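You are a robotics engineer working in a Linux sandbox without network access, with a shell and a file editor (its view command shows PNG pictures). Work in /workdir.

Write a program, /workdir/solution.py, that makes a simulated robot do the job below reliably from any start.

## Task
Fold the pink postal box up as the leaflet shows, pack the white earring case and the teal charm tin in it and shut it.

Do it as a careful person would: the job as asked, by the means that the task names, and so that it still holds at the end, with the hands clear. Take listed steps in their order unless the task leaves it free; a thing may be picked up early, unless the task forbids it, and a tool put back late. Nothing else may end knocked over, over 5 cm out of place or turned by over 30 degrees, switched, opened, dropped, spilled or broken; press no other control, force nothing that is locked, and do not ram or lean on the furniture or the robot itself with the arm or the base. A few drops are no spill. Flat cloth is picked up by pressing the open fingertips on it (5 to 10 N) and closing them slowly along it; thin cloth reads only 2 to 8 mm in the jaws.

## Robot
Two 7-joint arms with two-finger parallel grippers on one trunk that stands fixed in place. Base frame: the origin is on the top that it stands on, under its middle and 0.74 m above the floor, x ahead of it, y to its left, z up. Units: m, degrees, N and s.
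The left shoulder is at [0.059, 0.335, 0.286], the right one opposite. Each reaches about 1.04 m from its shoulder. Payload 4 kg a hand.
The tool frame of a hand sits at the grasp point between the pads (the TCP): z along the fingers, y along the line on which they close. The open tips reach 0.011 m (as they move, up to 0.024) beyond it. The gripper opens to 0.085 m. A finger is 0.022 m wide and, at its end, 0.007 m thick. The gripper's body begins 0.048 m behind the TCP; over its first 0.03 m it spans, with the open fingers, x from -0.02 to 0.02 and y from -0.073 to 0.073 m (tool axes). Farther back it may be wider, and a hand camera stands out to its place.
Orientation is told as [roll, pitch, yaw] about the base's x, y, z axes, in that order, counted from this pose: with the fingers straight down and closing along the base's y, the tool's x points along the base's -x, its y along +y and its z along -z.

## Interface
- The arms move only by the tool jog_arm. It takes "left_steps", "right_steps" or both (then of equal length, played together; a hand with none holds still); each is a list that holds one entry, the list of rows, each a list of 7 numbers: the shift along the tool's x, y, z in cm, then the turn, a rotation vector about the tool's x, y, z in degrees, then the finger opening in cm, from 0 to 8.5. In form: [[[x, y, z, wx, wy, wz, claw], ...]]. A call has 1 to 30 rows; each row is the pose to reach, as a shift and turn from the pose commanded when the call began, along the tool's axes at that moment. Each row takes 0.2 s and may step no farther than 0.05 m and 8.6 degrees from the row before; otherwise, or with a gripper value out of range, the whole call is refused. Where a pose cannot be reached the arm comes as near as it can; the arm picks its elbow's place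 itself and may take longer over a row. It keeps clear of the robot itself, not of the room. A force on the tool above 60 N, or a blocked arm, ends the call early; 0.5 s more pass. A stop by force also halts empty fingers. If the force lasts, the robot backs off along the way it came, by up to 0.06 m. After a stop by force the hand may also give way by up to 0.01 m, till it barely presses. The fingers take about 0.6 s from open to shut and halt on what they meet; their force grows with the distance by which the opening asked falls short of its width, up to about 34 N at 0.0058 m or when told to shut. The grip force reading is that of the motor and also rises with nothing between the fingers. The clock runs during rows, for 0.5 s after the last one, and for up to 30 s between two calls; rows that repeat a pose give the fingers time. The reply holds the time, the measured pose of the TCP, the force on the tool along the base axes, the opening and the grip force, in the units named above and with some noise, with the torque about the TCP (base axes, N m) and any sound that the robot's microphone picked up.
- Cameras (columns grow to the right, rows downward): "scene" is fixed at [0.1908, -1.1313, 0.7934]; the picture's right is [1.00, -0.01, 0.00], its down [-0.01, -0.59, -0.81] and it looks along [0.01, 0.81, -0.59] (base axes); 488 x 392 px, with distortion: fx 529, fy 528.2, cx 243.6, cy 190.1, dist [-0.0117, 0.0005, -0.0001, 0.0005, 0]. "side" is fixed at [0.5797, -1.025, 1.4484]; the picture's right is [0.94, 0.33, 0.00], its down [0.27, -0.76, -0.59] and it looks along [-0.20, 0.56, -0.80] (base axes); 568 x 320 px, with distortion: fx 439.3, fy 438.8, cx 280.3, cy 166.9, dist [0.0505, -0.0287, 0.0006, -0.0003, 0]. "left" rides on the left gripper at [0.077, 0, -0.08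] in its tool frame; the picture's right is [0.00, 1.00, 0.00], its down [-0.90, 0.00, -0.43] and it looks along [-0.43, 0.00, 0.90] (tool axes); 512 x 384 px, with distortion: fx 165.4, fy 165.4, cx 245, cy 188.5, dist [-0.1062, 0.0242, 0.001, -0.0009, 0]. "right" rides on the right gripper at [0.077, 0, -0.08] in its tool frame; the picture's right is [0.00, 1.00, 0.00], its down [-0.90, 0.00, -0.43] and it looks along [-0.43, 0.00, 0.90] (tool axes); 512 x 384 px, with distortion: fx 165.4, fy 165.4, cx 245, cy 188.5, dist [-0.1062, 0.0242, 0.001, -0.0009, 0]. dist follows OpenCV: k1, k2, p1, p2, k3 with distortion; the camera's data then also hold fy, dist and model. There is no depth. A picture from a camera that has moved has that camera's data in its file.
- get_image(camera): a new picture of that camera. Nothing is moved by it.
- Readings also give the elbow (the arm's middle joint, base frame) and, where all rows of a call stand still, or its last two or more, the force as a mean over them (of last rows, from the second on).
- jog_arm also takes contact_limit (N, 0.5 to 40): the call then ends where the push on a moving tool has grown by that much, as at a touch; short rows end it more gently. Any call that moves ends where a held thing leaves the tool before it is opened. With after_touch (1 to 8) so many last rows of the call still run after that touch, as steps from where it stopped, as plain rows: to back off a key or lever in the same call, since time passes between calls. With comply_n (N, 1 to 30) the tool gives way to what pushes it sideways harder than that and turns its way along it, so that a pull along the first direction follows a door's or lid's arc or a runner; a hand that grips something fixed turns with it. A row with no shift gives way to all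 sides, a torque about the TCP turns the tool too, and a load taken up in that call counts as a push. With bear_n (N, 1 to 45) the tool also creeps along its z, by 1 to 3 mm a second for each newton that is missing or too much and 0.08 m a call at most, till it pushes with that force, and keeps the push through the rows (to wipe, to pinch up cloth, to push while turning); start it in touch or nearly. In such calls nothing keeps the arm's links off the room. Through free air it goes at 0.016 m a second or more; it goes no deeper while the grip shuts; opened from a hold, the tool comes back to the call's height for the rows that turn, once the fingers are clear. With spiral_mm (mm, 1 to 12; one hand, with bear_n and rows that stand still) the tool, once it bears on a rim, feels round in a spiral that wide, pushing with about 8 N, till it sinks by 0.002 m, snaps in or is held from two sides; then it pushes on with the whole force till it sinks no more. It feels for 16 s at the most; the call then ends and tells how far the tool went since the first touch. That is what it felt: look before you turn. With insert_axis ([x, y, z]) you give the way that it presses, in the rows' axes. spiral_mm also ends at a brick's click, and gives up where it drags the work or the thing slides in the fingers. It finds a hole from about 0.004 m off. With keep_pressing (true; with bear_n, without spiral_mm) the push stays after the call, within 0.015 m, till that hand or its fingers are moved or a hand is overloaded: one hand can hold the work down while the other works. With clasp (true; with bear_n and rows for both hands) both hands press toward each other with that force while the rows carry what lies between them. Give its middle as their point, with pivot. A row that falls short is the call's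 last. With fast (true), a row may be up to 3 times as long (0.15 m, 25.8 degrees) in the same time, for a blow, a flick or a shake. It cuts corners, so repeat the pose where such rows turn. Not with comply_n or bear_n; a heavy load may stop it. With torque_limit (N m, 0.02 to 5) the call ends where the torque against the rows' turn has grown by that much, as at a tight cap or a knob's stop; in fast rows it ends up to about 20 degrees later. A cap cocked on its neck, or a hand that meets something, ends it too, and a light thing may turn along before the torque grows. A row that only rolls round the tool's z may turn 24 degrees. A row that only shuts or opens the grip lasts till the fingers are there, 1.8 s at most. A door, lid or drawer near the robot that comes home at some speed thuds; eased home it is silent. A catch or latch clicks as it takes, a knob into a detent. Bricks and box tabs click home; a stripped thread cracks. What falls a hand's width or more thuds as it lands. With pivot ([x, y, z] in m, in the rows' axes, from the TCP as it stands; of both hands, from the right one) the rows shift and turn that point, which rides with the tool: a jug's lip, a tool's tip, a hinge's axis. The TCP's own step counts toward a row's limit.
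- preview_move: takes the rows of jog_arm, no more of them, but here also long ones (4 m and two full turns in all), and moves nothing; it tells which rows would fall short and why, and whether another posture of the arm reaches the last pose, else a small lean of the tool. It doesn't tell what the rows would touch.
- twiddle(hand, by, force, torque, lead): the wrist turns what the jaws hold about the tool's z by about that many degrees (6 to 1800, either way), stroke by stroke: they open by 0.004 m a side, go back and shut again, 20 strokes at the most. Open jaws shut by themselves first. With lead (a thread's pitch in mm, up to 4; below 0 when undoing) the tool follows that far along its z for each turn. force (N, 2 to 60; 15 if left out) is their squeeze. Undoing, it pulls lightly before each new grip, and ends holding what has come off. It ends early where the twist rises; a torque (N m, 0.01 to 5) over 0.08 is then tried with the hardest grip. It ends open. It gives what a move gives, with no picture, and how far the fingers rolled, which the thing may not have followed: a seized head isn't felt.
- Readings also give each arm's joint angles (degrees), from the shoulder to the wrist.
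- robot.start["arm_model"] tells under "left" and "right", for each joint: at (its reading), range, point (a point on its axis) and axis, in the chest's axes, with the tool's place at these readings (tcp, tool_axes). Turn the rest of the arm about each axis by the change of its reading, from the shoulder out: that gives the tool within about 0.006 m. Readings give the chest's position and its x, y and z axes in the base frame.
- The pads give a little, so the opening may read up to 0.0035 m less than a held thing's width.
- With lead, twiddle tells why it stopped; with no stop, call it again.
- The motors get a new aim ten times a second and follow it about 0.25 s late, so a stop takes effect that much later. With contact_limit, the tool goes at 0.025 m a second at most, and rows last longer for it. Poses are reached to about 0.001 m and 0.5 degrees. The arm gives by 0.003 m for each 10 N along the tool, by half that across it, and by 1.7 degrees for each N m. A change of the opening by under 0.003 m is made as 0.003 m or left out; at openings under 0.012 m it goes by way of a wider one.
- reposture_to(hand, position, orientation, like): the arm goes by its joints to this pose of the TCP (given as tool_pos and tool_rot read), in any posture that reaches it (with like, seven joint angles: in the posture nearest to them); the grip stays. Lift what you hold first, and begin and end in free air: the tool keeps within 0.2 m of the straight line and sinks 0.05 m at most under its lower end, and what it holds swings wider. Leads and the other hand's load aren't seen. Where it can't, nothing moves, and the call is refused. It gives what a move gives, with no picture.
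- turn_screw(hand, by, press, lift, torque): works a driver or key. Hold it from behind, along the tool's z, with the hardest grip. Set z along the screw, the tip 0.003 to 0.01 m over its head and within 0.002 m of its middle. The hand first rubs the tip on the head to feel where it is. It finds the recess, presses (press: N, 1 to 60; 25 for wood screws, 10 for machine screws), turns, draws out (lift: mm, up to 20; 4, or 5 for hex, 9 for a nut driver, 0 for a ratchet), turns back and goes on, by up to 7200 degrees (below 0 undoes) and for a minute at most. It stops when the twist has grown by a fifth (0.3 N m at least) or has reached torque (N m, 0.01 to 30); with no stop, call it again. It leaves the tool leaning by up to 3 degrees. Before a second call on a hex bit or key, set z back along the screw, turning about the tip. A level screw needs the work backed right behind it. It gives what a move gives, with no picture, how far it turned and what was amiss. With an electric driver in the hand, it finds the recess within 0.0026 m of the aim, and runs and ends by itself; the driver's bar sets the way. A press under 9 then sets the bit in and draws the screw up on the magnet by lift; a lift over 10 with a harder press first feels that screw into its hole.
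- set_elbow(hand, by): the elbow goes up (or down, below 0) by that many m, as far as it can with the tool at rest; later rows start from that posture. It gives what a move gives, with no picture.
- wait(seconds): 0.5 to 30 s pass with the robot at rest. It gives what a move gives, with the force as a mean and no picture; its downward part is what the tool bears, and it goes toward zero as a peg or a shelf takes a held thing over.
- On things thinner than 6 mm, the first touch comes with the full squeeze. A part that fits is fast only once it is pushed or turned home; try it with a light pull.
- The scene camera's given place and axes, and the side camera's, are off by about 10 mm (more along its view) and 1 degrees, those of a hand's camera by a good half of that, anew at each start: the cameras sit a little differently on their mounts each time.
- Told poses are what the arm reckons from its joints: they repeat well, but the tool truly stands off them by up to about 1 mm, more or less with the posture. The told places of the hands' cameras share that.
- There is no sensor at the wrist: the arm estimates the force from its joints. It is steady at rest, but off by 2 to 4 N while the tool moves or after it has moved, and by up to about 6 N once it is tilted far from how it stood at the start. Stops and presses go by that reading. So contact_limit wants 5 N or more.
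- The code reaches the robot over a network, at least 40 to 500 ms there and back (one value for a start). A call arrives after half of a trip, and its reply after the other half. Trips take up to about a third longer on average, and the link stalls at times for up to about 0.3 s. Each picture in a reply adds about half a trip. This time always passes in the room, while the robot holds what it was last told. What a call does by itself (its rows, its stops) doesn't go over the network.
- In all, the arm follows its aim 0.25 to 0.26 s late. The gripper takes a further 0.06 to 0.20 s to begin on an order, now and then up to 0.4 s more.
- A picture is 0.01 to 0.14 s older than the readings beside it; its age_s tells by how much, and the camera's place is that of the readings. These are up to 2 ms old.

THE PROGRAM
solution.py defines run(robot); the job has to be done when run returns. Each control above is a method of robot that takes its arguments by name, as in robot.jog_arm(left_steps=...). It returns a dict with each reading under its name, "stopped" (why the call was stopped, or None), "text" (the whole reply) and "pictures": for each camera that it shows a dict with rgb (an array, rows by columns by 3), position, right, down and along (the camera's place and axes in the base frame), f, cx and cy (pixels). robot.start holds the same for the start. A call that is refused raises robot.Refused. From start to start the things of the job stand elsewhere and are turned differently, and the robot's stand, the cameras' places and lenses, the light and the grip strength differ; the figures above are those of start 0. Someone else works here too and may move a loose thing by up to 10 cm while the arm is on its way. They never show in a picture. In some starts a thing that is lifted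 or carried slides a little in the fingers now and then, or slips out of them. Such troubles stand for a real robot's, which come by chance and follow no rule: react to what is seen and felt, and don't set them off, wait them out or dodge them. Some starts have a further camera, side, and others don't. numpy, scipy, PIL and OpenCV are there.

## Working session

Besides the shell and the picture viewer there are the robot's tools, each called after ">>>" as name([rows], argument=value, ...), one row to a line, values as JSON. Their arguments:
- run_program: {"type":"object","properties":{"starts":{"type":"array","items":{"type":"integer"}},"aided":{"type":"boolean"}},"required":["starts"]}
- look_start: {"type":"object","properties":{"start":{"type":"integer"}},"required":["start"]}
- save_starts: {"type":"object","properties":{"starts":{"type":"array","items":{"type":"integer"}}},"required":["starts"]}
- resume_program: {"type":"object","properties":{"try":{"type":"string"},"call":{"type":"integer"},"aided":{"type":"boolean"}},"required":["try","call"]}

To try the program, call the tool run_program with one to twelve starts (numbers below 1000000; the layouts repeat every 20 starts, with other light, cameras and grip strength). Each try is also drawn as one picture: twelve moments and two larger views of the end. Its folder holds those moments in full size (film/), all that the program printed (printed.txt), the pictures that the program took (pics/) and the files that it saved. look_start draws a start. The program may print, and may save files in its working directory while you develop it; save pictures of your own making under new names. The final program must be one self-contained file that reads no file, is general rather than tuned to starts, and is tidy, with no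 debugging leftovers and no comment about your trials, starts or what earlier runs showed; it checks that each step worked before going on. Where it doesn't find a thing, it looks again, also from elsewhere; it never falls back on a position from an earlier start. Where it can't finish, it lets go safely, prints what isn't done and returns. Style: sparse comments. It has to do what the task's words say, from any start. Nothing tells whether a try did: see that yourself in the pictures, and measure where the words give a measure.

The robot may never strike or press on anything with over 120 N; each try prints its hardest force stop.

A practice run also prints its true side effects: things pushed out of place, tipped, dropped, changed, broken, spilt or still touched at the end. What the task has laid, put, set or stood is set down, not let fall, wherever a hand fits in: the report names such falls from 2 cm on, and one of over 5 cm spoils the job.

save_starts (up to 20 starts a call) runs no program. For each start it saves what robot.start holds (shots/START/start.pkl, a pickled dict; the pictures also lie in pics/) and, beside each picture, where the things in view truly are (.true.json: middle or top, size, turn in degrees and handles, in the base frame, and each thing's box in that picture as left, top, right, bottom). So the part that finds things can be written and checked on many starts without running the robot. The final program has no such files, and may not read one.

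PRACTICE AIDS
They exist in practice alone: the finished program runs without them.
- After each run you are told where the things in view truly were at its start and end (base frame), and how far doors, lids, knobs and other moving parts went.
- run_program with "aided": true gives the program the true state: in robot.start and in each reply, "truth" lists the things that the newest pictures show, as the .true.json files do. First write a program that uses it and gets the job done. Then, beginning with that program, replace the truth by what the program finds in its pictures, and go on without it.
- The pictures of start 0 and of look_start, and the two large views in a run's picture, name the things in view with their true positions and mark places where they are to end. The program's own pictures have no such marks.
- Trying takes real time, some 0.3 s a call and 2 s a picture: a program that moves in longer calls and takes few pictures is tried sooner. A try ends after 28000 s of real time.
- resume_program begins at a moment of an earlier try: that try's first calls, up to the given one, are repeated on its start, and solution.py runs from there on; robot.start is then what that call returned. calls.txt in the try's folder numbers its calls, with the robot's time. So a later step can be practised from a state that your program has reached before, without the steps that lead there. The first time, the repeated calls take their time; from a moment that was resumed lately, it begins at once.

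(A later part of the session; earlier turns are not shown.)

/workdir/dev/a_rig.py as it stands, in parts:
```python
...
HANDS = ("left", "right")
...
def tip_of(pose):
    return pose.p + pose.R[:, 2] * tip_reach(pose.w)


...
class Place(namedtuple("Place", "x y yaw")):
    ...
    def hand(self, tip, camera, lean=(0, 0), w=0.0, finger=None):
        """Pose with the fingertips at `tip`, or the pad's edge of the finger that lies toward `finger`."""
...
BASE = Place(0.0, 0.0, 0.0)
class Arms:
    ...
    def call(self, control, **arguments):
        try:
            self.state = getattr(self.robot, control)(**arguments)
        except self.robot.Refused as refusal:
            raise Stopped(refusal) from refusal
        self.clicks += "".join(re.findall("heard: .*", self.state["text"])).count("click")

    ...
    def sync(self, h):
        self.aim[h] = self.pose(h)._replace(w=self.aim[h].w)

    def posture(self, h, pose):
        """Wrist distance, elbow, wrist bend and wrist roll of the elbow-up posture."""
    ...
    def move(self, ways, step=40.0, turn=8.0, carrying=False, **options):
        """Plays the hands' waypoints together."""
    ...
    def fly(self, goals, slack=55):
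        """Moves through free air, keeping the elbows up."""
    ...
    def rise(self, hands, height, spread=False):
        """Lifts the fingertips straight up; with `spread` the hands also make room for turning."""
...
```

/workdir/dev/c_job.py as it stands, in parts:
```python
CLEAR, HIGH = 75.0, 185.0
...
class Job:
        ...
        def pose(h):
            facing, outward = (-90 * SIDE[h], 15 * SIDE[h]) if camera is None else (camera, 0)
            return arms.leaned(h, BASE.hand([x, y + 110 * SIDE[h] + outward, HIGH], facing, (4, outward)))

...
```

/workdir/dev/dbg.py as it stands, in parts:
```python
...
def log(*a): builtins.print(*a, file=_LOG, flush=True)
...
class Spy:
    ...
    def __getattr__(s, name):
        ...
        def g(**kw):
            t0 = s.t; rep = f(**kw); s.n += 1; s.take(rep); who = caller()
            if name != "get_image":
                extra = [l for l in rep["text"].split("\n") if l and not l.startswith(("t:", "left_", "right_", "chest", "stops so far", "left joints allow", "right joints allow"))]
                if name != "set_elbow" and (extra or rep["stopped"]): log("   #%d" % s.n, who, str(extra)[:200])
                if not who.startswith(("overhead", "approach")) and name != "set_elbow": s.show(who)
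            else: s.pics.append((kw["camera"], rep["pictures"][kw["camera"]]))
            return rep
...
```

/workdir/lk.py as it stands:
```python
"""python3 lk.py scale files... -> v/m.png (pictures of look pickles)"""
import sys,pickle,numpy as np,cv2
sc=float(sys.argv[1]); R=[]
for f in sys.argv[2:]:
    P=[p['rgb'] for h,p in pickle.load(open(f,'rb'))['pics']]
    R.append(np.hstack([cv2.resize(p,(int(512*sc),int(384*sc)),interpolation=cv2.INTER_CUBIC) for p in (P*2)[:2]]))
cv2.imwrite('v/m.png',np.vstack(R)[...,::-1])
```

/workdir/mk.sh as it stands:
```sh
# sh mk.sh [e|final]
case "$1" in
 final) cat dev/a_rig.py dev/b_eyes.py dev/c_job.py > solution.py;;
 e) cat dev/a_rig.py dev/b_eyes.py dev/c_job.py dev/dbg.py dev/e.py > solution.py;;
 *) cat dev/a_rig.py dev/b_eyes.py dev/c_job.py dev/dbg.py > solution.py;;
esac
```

```bash
cd /workdir; sed -i 's/"stops so far", /"stops so far", "hardest press", /' dev/dbg.py; grep -E '^#(7[0-9]|13[3-9]|14[0-9]|150) ' runs/048_start19/log.txt | cut -c1-170; sed -n '70,80p;133,147p' runs/048_start19/calls.txt | tr '\n' ';'; echo; grep -E '^#(22[4-9]|23[0-9]|25[0-9]|26[0-5]) ' runs/048_start13/log.txt | cut -c1-150;  grep -c set_elbow runs/048_start*/calls.txt; python3 lk.py 1 runs/048_start13/look076.pkl runs/048_start13/look223.pkl; ls runs/048_start19/film
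```

```text
#72 drag+11 F1,1,-1 F0,-0,-1
#73 drag+12 F1,4,5 F0,0,-1
#74 drag+13 box(276,-48,2,102,0) F-0,-2,6 F0,-0,-1
#75 drag+15 F0,2,0 F0,-0,-1
#137 begin+4 F1,0,1 w60.0 F0,-0,-1
#138 begin+5 F0,1,5 w60.4 F-1,-2,18 Qr42,34,-9,135,-57,4,11
#139 fold_up+10 rs=43 F-1,7,6 w61.2 F-1,-3,19 Qr42,34,-9,135,-57,4,11
#140 fold_up+11 rs=26 F1,0,1 w40.4 F-1,-3,19 Ql11,36,-26,137,14,4,-48 Qr42,34,-9,135,-57,4,11
#141 fold_up+12 rbe=-6 rfe=-6 rs=138 F-0,6,9 w30.8 F-0,-3,19 Qr42,34,-9,135,-57,4,11
#142 fold_up+13 rbe=-12 rfe=-12 rs=140 F0,5,7 w30.8 F-0,-3,19 Qr42,34,-9,135,-57,4,11
#143 fold_up+14 rbe=-0 rfe=-0 rs=81 F1,1,-0 w40.8 F-0,-3,19 Qr42,34,-9,135,-57,4,11
#144 fold_up+17 F0,0,0 w40.8 F1,0,0
#150  F2,1,0 w40.8 F2,-0,-0
70 105.0 s set_elbow;71 105.9 s set_elbow;72 109.8 s jog_arm;73 110.9 s jog_arm;74 115.3 s jog_arm;75 116.6 s jog_arm;76 118.7 s jog_arm;77 121.3 s jog_arm;78 122.1 s jog_arm;79 124.6 s set_elbow;80 126.5 s jog_arm;133 193.2 s set_elbow;134 195.2 s jog_arm;135 196.1 s set_elbow;136 196.9 s set_elbow;137 200.1 s jog_arm;138 201.8 s jog_arm;139 206.5 s jog_arm;140 207.7 s jog_arm;141 210.9 s jog_arm;142 216.4 s wait;143 217.9 s jog_arm;144 219.1 s jog_arm;145 221.0 s jog_arm;146 222.0 s jog_arm;147 222.8 s jog_arm;
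#231 begin+4 F0,0,-0 F2,-1,1 w60.0 Ql33,34,-24,138,-65,-4,106
#232 begin+5 F-0,3,28 F0,-2,4 w60.3 Ql29,38,-31,138,-64,-10,106
#233 fold_up+10 F-1,3,28 F-0,-0,1 w60.0 Ql29,38,-31,138,-64,-10,106
#234 fold_up+11 F-1,3,28 F2,-0,0 w40.5 Ql29,38,-31,138,-64,-10,106
#235 fold_up+12 F-1,2,27 F3,-2,-1 w30.3 Ql29,38,-31,138,-64,-10,106
#236 fold_up+13 F-1,2,28 F3,-2,-1 w30.3 Ql29,38,-31,138,-64,-10,106
#237 fold_up+14 F-1,2,28 F2,-2,0 w40.5 Ql29,38,-31,138,-64,-10,106
#238 fold_up+16 F-1,2,28 F1,-0,-1 w40.5 Ql29,38,-31,138,-64,-10,106
#239 fold_up+17 F1,-0,-1 F2,-1,-1 w40.5
#258 begin+4 F0,-1,1 F2,-0,2 w60.0 Ql62,32,14,139,-94,18,136
#259 begin+5 F-2,2,28 F1,-2,5 w60.0 Ql63,34,16,139,-101,19,143
#260 fold_up+10 fw=3 wt=-2 F-2,2,28 F1,-0,-0 w60.0 Ql63,34,16,139,-101,19,143
#261 fold_up+11 F-2,2,28 F2,-1,0 w39.6 Ql63,34,16,139,-101,19,143
#262 fold_up+12 F-2,2,28 F2,-0,0 w30.0 Ql63,34,16,139,-101,19,143
#263 fold_up+13 F-2,2,28 F3,-0,-0 w30.0 Ql63,34,16,139,-101,19,143
#264 fold_up+14 F-2,2,28 F1,1,1 w39.9 Ql63,34,16,139,-101,19,143
#265 fold_up+16 F-2,2,28 F1,-1,-0 w39.9 Ql63,34,16,139,-101,19,143
runs/048_start13/calls.txt:113
runs/048_start19/calls.txt:44
00_0s.png
01_22s.png
02_40s.png
03_51s.png
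04_69s.png
05_87s.png
06_104s.png
07_125s.png
08_147s.png
09_165s.png
10_196s.png
11_225s.png
```

View /workdir/v/m.png

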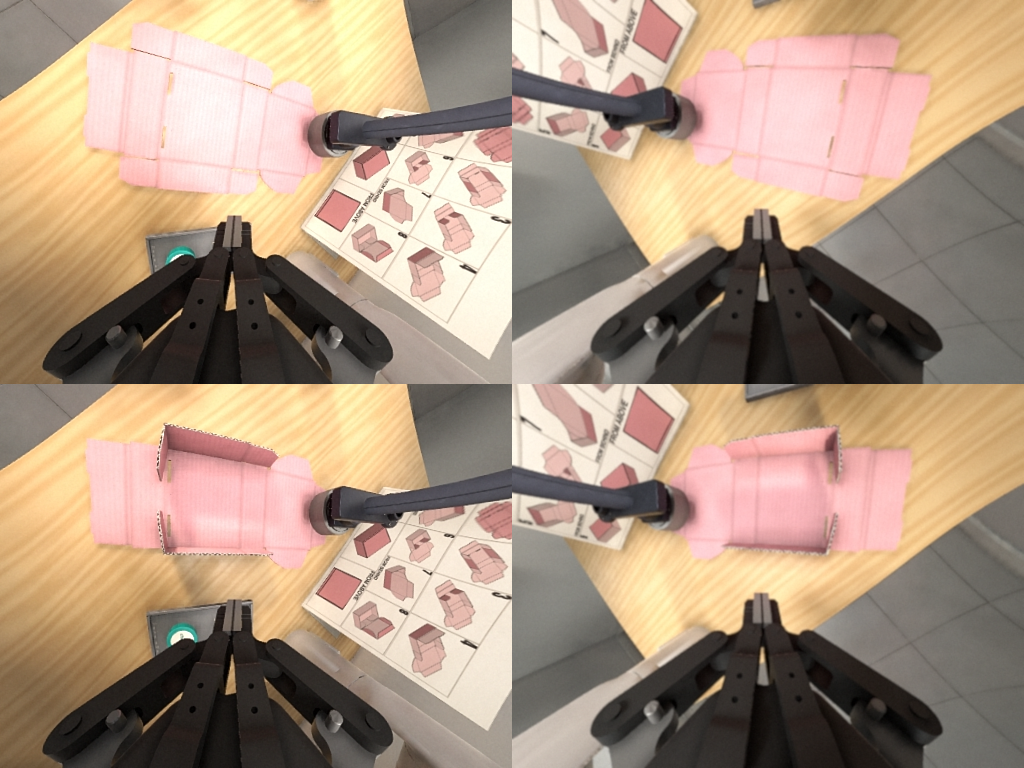

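```bash
cd /workdir && mkdir -p data/048_13 data/048_19 && cp runs/048_start13/*.pkl data/048_13/ && cp runs/048_start19/*.pkl data/048_19/ && mkdir -p data/047_5 && cp runs/047_start5/*.pkl data/047_5/; ls runs/048_start19/pics | head -4; cat runs/048_start19/pics/$(ls runs/048_start19/pics | grep left.json | tail -1) | head -c 600; cat > dev/e.py <<'E'

def run(robot):
    S = Spy(robot); A = Arms(S); h = "left"; S.show = lambda *a: None; rec = []
    def q(tag):
        s = A.state; rec.append((tag, s["left_joint angles"]))
        log(tag, "t%.1f" % s["t"], np.round(s["left_joint angles"]), np.round(1000 * np.array(s["left_elbow"])), np.round(A.posture(h, A.pose(h))[1]), np.round(tip_of(A.pose(h))))
    q("start")
    A.rise(HANDS, 76); q("rise")
    A.call("set_elbow", hand=h, by=0.3); q("set")
    A.rise(["right"], 180); A.fly({"right": BASE.hand([375, -305, HIGH], 0)})
    for z in (100, 125, 150, 170):
        A.rise([h], z); q("rise")
        if A.state["left_elbow"][1] > .385: A.call("set_elbow", hand=h, by=0.3); q("set")
    A.call("set_elbow", hand=h, by=0.3); q("set")
    A.fly({h: BASE.hand([330, 60, HIGH], 0)}, 10); q("fly")
    for c in (-30, -60, -90, -60, -30, 0, 45, 90, 45, 0):
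        A.move({h: BASE.hand([330, 60, HIGH], c)}, turn=16, fast=True); q("roll %d" % c)
    for c in (-45, -90, 0):
        A.move({h: BASE.hand([330, 60, HIGH], c)}, turn=5); q("slow %d" % c)
    A.move({h: [A.aim[h]] * 25}); q("still")
    for d in (25, 50, 0):
        j = np.array(A.state["left_joint angles"]); j[0] += d - j[2]; j[2] = d
        A.call("reposture_to", hand=h, position=list(A.state[h + "_tool_pos"]), orientation=list(A.state[h + "_tool_rot"]), like=j.tolist()); A.sync(h); q("repost")
        A.move({h: [A.aim[h]] * 15}); q("still")
    pickle.dump(rec, open("rec.pkl", "wb"))
E
sh mk.sh e
```

```text
000_left.json
000_left.png
000_right.json
000_right.png
{"position": [0.2988, 0.1667, 0.2869], "right": [0.9881, -0.094, -0.1217], "down": [-0.0307, -0.896, 0.4429], "along": [-0.1507, -0.434, -0.8882], "f": 165.4, "cx": 245.0, "cy": 188.5, "fy": 165.4, "dist": [-0.1062, 0.0242, 0.001, -0.0009, 0], "model": "radial", "age_s": 0.022}
```

>>> resume_program(try="048_start19", call=143)

```text
start 19: the program ran to its end; ended at 273 s after 30 calls; force stops 0; side effects: pb board was pushed out of place; picture: runs/049_start19/film.png
truly, at the start (base frame, m): pink postal box middle [0.253, -0.165, 0.002], turned 91.0 degrees; white earring case middle [0.246, 0.168, 0.017], turned 36.0 degrees; pink postal box inside top [0.251, -0.165, 0.003], turned 91.0 degrees; teal charm tin middle [0.297, 0.097, 0.017], turned 36.0 degrees; pink postal box left front ear middle [0.347, -0.271, 0.002], turned to -0.0 degrees (shut 90.0, open 0.0); pink postal box inner wall middle [0.403, -0.164, 0.002], turned to -0.0 degrees (shut 90.0, open 0.0); pink postal box wall top middle [0.374, -0.164, 0.002], turned to -0.0 degrees (shut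 90.0, open 0.0); pink postal box left side middle [0.254, -0.272, 0.002], turned to -0.0 degrees (shut 90.0, open 0.0); pink postal box front wall middle [0.345, -0.164, 0.002], turned to -0.0 degrees (shut 90.0, open 0.0); order board middle [0.272, 0.132, 0.006], turned 36.0 degrees; pink postal box right front ear middle [0.344, -0.057, 0.002], turned to -0.0 degrees (shut 90.0, open 0.0); pink postal box left back ear middle [0.162, -0.273, 0.002], turned to 0.0 degrees (shut 90.0, open 0.0); pink postal box right side middle [0.252, -0.058, 0.002], turned to -0.0 degrees (shut 90.0, open 0.0); pink postal box back wall middle [0.161, -0.166, 0.002], turned to -0.0 degrees (shut 90.0, open 0.0); pink postal box left lid wing middle [0.072, -0.263, 0.002], turned to 0.0 degrees (shut 90.0, open 0.0)
truly, at the end (base frame, m): pink postal box middle [0.274, -0.011, 0.002], turned 94.0 degrees; white earring case middle [0.333, 0.239, 0.017], turned -90.0 degrees; pink postal box inside top [0.272, -0.011, 0.003], turned 94.0 degrees; teal charm tin middle [0.245, 0.239, 0.017], turned -90.0 degrees; pink postal box right front ear middle [0.361, 0.081, 0.027], turned to -0.1 degrees (shut 90.0, open 0.0); pink postal box right side middle [0.269, 0.075, 0.027], turned to 81.2 degrees (shut 90.0, open 0.0); pink postal box front wall middle [0.366, -0.005, 0.002], turned to 0.0 degrees (shut 90.0, open 0.0); pink postal box wall top middle [0.395, -0.003, 0.002], turned to -0.0 degrees (shut 90.0, open 0.0); pink postal box inner wall middle [0.423, -0.001, 0.002], turned to -0.0 degrees (shut 90.0, open 0.0); pink postal box right back ear middle [0.177, 0.069, 0.027], turned to -0.1 degrees (shut 90.0, open 0.0); pink postal box back wall middle [0.182, -0.016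, 0.002], turned to 0.0 degrees (shut 90.0, open 0.0); pink postal box left front ear middle [0.373, -0.112, 0.002], turned to 0.1 degrees (shut 90.0, open 0.0); order board middle [0.288, 0.239, 0.006], turned -90.0 degrees; pink postal box left side middle [0.281, -0.118, 0.002], turned to 0.1 degrees (shut 90.0, open 0.0); pink postal box left back ear middle [0.189, -0.123, 0.002], turned to 0.2 degrees (shut 90.0, open 0.0); pink postal box right lid wing middle [0.086, 0.074, 0.002], turned to 0.1 degrees (shut 90.0, open 0.0)
truly, parts that move: pink postal box left front ear turns from 90 (shut) to 0 (open) degrees: -0 at the start, -0 to 0.1 on the way, 0.1 at the end; pink postal box inner wall turns from 90 (shut) to 0 (open) degrees: -0 at the start, -0 to -0 on the way, -0 at the end; pink postal box wall top turns from 90 (shut) to 0 (open) degrees: -0 at the start, -0 to -0 on the way, -0 at the end; pink postal box left side turns from 90 (shut) to 0 (open) degrees: -0 at the start, -0 to 0.1 on the way, 0.1 at the end; pink postal box front wall turns from 90 (shut) to 0 (open) degrees: -0 at the start, -0 to -0 on the way, 0 at the end; pink postal box right front ear turns from 90 (shut) to 0 (open) degrees: -0 at the start, -11.8 to 0.1 on the way, -0.1 at the end; pink postal box left back ear turns from 90 (shut) to 0 (open) degrees: 0 at the start, 0 to 0.2 on the way, 0.2 at the end; pink postal box right side turns from 90 (shut) to 0 (open) degrees: -0 at the start, -0 to 140.3 on the way, 81.2 at the end
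```

```bash
cd /workdir && cut -c1-190 runs/049_start19/log.txt | tr -s ' ' | tr -d '.'
```

```text
start t2179 [ -2 36 -42 131 12 14 -48] [303 346 629] [234 234 657] [293 68 51]
rise t2191 [ -6 33 -46 130 9 20 -47] [281 359 643] [209 248 671] [293 67 76]
set t2216 [ 16 25 -16 130 -36 24 -2] [232 285 667] [210 247 670] [293 67 76]
rise t2264 [ 18 21 -14 129 -33 29 -5] [204 290 679] [187 260 681] [293 68 100]
rise t2271 [ 19 17 -12 127 -31 34 -9] [179 296 688] [165 272 689] [294 68 125]
rise t2279 [ 19 14 -11 125 -29 40 -12] [155 303 695] [144 284 696] [293 68 150]
rise t2286 [ 19 11 -11 123 -27 44 -14] [139 308 699] [130 292 699] [294 68 170]
set t2295 [ 19 11 -11 123 -27 44 -14] [139 308 699] [130 292 699] [294 68 170]
fly t2306 [ 48 16 4 107 -1 57 -44] [143 247 690] [143 247 690] [330 60 185]
roll -30 t2316 [ 30 18 -19 106 7 57 -22] [172 272 687] [144 245 689] [331 60 184]
roll -60 t2325 [ 13 22 -42 105 17 59 -2] [210 302 678] [144 246 689] [331 59 185]
roll -90 t2335 [ 3 28 -60 105 27 63 17] [254 330 659] [144 246 690] [330 59 185]
roll -60 t2344 [ 17 21 -37 106 14 58 0] [200 294 681] [144 246 689] [330 59 184]
roll -30 t2355 [ 34 17 -14 106 5 57 -20] [166 266 688] [145 246 689] [330 60 184]
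roll 0 t2366 [ 52 16 9 107 -3 57 -42] [138 240 689] [144 246 690] [330 60 185]
roll 45 t2379 [ 78 19 43 108 -15 59 -73] [ 97 191 681] [145 246 689] [330 60 184]
roll 90 t2391 [ 94 28 70 108 -29 65 -104] [ 56 129 655] [145 245 689] [330 59 185]
roll 45 t2403 [ 71 18 34 107 -12 58 -77] [109 206 685] [145 245 689] [331 60 184]
roll 0 t2414 [ 45 16 0 106 0 57 -44] [148 249 689] [145 245 689] [330 60 184]
slow -45 t2440 [ 38 17 -9 106 3 57 -3] [159 259 689] [145 244 689] [330 60 184]
slow -90 t2463 [ 31 18 -18 106 7 58 39] [172 270 687] [145 245 689] [330 60 184]
slow 0 t2507 [ 44 16 -1 106 0 57 -45] [150 251 689] [145 245 689] [330 59 184]
still t2562 [ 44 17 -1 106 0 57 -45] [150 251 689] [145 245 689] [331 59 184]
repost t2579 [ 62 17 22 107 -7 58 -37] [124 223 688] [145 245 689] [331 59 184]
still t2615 [ 62 17 22 107 -7 58 -37] [124 223 688] [145 245 689] [331 59 184]
repost t2632 [ 78 20 44 107 -16 59 -28] [ 97 190 681] [145 245 689] [331 59 184]
still t2667 [ 78 20 44 107 -16 59 -28] [ 97 190 681] [145 245 689] [331 59 184]
repost t2691 [ 50 16 6 106 -2 57 -42] [142 241 689] [145 245 689] [331 59 185]
still t2727 [ 50 16 7 106 -2 58 -42] [141 241 689] [145 245 689] [331 59 185]
```

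```bash
cd /workdir && ls && wc -l dev/*.py && cat mk.sh && cat dev/a_rig.py
```

```text
bend.py
data
dev
kin.py
lk.py
mk.sh
mock.py
mockall.sh
mont.py
old
ortho.py
outl.py
pics
runs
shots
solution.py
start0
tools_truth.py
topdown.py
v
vs.sh
vt.py
  287 dev/a_rig.py
  324 dev/b_eyes.py
  505 dev/c_job.py
  217 dev/c_job_old.py
  128 dev/dbg.py
   25 dev/e.py
   57 dev/e19.py
   60 dev/e23.py
   27 dev/e24.py
   10 dev/e27.py
   16 dev/e36.py
   12 dev/head.py
   86 dev/lib0.py
 1754 total
# sh mk.sh [e|final]
case "$1" in
 final) cat dev/a_rig.py dev/b_eyes.py dev/c_job.py > solution.py;;
 e) cat dev/a_rig.py dev/b_eyes.py dev/c_job.py dev/dbg.py dev/e.py > solution.py;;
 *) cat dev/a_rig.py dev/b_eyes.py dev/c_job.py dev/dbg.py > solution.py;;
esac
"""Folds the postal box, packs the case and the tin, and shuts it. Lengths in mm, angles in degrees."""
import re
from collections import namedtuple
from contextlib import suppress
from functools import partial

import cv2
import numpy as np
from scipy.spatial.transform import Rotation

X, Y, Z = np.eye(3)
DOWN = np.diag([-1.0, 1.0, -1.0])
HANDS = ("left", "right")
OTHER = {"left": "right", "right": "left"}
SIDE = {"left": 1, "right": -1}
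UPPER_ARM, FOREARM, WRIST_TO_TCP = 421.0, 314.0, 310.0

Pose = namedtuple("Pose", "p R w")


class Failed(Exception):
    """A step could not be done."""


class Stopped(Exception):
    """A move did not go as planned; its step may be tried again."""


def sin(a):
    return np.sin(np.radians(a))


def cos(a):
    return np.cos(np.radians(a))


def heading(v):
    return np.degrees(np.arctan2(v[1], v[0]))


def wrap(a, period=360.0):
    return (a + period / 2) % period - period / 2


def norm(v):
    return float(np.linalg.norm(v))


def unit(v):
    return np.asarray(v, float) / max(norm(v), 1e-9)


def rot(axis, angle):
    return Rotation.from_rotvec(unit(axis) * np.radians(angle)).as_matrix()


def turn_between(A, B):
    return Rotation.from_matrix(A.T @ B).as_rotvec(degrees=True)


def angle_about(axis, a, b):
    return heading([a @ b, np.cross(a, b) @ axis])


def tip_reach(w):
    return np.sqrt(57.5 ** 2 - (w / 2 - 5.6) ** 2) - 33.0


def tip_of(pose):
    return pose.p + pose.R[:, 2] * tip_reach(pose.w)


def shifted(pose, by):
    return pose._replace(p=pose.p + by)


def clearance(pose, points):
    """Least distance from the points to the fingers, the gripper's body and the wrist."""
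    q = (points - pose.p) @ pose.R
    q[:, 1] = abs(q[:, 1])
    blocks = (((-11, pose.w / 2, -36), (11, pose.w / 2 + 13, tip_reach(pose.w))),
              ((-21, 0, -110), (21, 73, -36)), ((-60, 0, -300), (105, 45, -76)))
    return min(np.linalg.norm(q - np.clip(q, *block), axis=1).min() for block in blocks)


class Place(namedtuple("Place", "x y yaw")):
    """A frame that lies on the table."""

    @property
    def R(self):
        return rot(Z, self.yaw)

    @property
    def origin(self):
        return np.array([self.x, self.y, 0.0])

    def world(self, points):
        return np.asarray(points, float) @ self.R.T + self.origin

    def local(self, points):
        return (np.asarray(points, float) - self.origin) @ self.R

    def near(self, other, distance, angle=180, period=360):
        return norm(self.origin - other.origin) <= distance and abs(wrap(self.yaw - other.yaw, period)) <= angle

    def hand(self, tip, camera, lean=(0, 0), w=0.0, finger=None):
        """Pose with the fingertips at `tip`, or the pad's edge of the finger that lies toward `finger`."""
        R = rot([-lean[1], lean[0], 0], np.hypot(*lean)) @ rot(Z, camera - 180) @ DOWN
        p = np.asarray(tip, float) - R[:, 2] * tip_reach(w)
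        if finger is not None:
            p = p - R[:, 1] * np.sign(R[:, 1] @ finger) * w / 2
        return Pose(self.world(p), self.R @ R, w)


BASE = Place(0.0, 0.0, 0.0)


class Arms:
    def __init__(self, robot):
        self.robot = robot
        self.state = robot.start
        chest = np.array(self.state["chest position"])
        self.shoulder = {h: 1000 * (chest + [0.06, 0.33 * SIDE[h], 0]) for h in HANDS}
        self.aim = {h: self.pose(h) for h in HANDS}
        self.clicks = 0

    def call(self, control, **arguments):
        try:
            self.state = getattr(self.robot, control)(**arguments)
        except self.robot.Refused as refusal:
            raise Stopped(refusal) from refusal
        self.clicks += "".join(re.findall("heard: .*", self.state["text"])).count("click")

    def pose(self, h):
        R = Rotation.from_euler("xyz", self.state[h + "_tool_rot"], degrees=True).as_matrix() @ DOWN
        return Pose(1000 * np.array(self.state[h + "_tool_pos"]), R, self.opening(h))

    def opening(self, h):
        return float(np.clip(1000 * self.state[h + "_gripper_width"], 0, 85))

    def sync(self, h):
        self.aim[h] = self.pose(h)._replace(w=self.aim[h].w)

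    def posture(self, h, pose):
        """Wrist distance, elbow, wrist bend and wrist roll of the elbow-up posture."""
        z = pose.R[:, 2]
        wrist = pose.p - WRIST_TO_TCP * z - self.shoulder[h]
        d, u = norm(wrist), unit(wrist)
        along = np.clip((UPPER_ARM ** 2 - FOREARM ** 2 + d * d) / (2 * d), -UPPER_ARM, UPPER_ARM)
        elbow = u * along + unit(Z - u * u[2]) * np.sqrt(UPPER_ARM ** 2 - along ** 2)
        forearm = unit(wrist - elbow)
        bend = np.degrees(np.arccos(np.clip(forearm @ z, -1, 1)))
        across = rot(np.cross(z, forearm), bend) @ pose.R[:, 1]
        roll = SIDE[h] * angle_about(forearm, np.cross(u, Z), across)
        return d, elbow + self.shoulder[h], bend, roll

    def reaches(self, h, pose):
        d, elbow, bend, roll = self.posture(h, pose)
        elbow_ahead = (elbow - self.shoulder[h])[:2] @ unit((pose.p - self.shoulder[h])[:2])
        return 252 < d < 715 and elbow_ahead > 90 and 8 < bend < 112 and abs(roll) < 160

    def leaned(self, h, pose):
        """The pose, leaned forward about the fingertips as little as makes it easy to reach."""
        tip = tip_of(pose)
        poses = (Pose(tip + rot(Y, lean) @ (pose.p - tip), rot(Y, lean) @ pose.R, pose.w) for lean in range(0, 36, 3))
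        return next((other for other in poses if self.reaches(h, other)), pose)

    def move(self, ways, step=40.0, turn=8.0, carrying=False, **options):
        """Plays the hands' waypoints together."""
        ways = {h: way if isinstance(way, list) else [way] for h, way in ways.items()}
        rows = {h: [] for h in ways}
        last = {h: self.aim[h] for h in ways}
        for k in range(max(map(len, ways.values()))):
            goal = {h: way[min(k, len(way) - 1)] for h, way in ways.items()}
            spin = {h: turn_between(last[h].R, goal[h].R) for h in ways}
            n = 1 + int(max(max(norm(goal[h].p - last[h].p) / step, norm(spin[h]) / turn) for h in ways))
            for h in ways:
                for f in np.arange(1, n + 1) / n:
                    rows[h].append(Pose(last[h].p + f * (goal[h].p - last[h].p),
                                        last[h].R @ rot(spin[h], f * norm(spin[h])), goal[h].w))
            last = goal
        done, total = 0, len(next(iter(rows.values())))
        while done < total:
            steps, last = {}, dict(self.aim)
            for h in rows:
                p, R, _ = self.aim[h]
                part = rows[h][done:done + 30]
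                steps[h + "_steps"] = [[np.r_[R.T @ (r.p - p) / 10, turn_between(R, r.R), r.w / 10].tolist()
                                        for r in part]]
                last[h] = part[-1]
            self.call("jog_arm", **steps, **options)
            self.aim = dict(last)
            stop = self.state["stopped"]
            short = [h for h in HANDS if stop or h + " hand out" in self.state["text"]]
            for h in short:
                self.sync(h)
            if stop and "left the tool" in stop and not carrying:
                # Card that gives way between the fingers reads as a lost grip.
                rows = {h: rows.get(h, [last[h]] * total) for h in HANDS}
                row = re.search(r"row (\d+)", stop)
                done += int(row[1]) - 1 if row else 0
            elif stop:
                raise Stopped(stop)
            else:
                done += 30

    def swing(self, h, goal):
        """Free-air waypoints to `goal` that roll the way round which the wrist allows."""
        start = self.aim[h]
        axis = np.cross(start.R[:, 2], goal.R[:, 2])
        tilt = heading([start.R[:, 2] @ goal.R[:, 2], norm(axis)])
        twist = angle_about(goal.R[:, 2], rot(axis, tilt) @ start.R[:, 0], goal.R[:, 0])

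        def way(twist):
            n = 1 + int(max(np.hypot(tilt, twist) / 15, norm(goal.p - start.p) / 55))
            return [Pose(start.p + f * (goal.p - start.p), rot(axis, f * tilt) @ start.R @ rot(Z, f * twist), goal.w)
                    for f in np.arange(1, n + 1) / n]

        roll = self.state[h + "_joint angles"][6]
        for pose in way(twist):
            roll += wrap(self.posture(h, pose)[3] - roll)
        return way(twist - SIDE[h] * 360 * round(roll / 360))

    def fly(self, goals, slack=55):
        """Moves through free air, keeping the elbows up."""
        for _ in range(9):
            for h in goals:
                self.sync(h)
            ways = {h: self.swing(h, goal) for h, goal in goals.items()
                    if norm(goal.p - self.aim[h].p) > 2 or norm(turn_between(goal.R, self.aim[h].R)) > 1
                    or goal.w != self.aim[h].w}
            for h in goals:
                self.straighten(h, 55 if ways else slack)
            if not ways:
                return
            longest = max(map(len, ways.values()))
            for h, way in ways.items():
                if SIDE[h] * (goals[h].p - self.aim[h].p)[1] < 0:
                    # A hand that moves inward lets the other get away first.
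                    way[:0] = [self.aim[h]] * (longest - len(way))
            self.move({h: way[:6] for h, way in ways.items()}, step=60, turn=16, fast=True)
        raise Stopped("a hand could not get to its place")

    def straighten(self, h, slack):
        """Raises the elbow if it is more than `slack` from its top."""
        if norm(1000 * np.array(self.state[h + "_elbow"]) - self.posture(h, self.pose(h))[1]) > slack:
            self.call("set_elbow", hand=h, by=0.3)

    def unwind(self):
        """Brings an arm that is flipped at the shoulder or the wrist into the plain posture."""
        for h in HANDS:
            joints = self.state[h + "_joint angles"]
            if min(joints[1] + 8, joints[3], joints[5]) < 0 or max(abs(joints[2]), abs(joints[4])) > 90:
                self.call("reposture_to", hand=h, position=list(self.state[h + "_tool_pos"]),
                          orientation=list(self.state[h + "_tool_rot"]), like=[0, 30, 0, 110, 0, 40, 0])
                self.sync(h)

    def rise(self, hands, height, spread=False):
        """Lifts the fingertips straight up; with `spread` the hands also make room for turning."""
        goals = {h: shifted(self.aim[h], Z * max(0.0, height - tip_of(self.aim[h])[2])) for h in hands}
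        if spread:
            apart = 45 * (norm(self.aim["left"].p - self.aim["right"].p) < 200)
            goals = {h: self.leaned(h, shifted(pose, Y * SIDE[h] * apart)) for h, pose in goals.items()}
        self.move(goals, step=30)
        for h in hands:
            self.sync(h)

    def wait(self, seconds):
        self.call("wait", seconds=seconds)

    def check_grip(self, h, width, name):
        if abs(self.opening(h) - width) > 3.5:
            raise Stopped(f"the {name} is not between the fingers")

    def let_go(self):
        """Sets down what a hand carries, releases what it grips and lifts both hands."""
        for h in HANDS:
            self.sync(h)
            width = self.opening(h)
            if width > self.aim[h].w + 3:
                with suppress(Stopped):
                    if width > 40:
                        self.move({h: shifted(self.aim[h], Z * (7 - tip_of(self.aim[h])[2]))}, contact_limit=8)
                with suppress(Stopped):
                    self.move({h: [self.aim[h]._replace(w=min(width + 14, 85))] * 3})
        with suppress(Stopped):
            self.rise(HANDS, 110)
```

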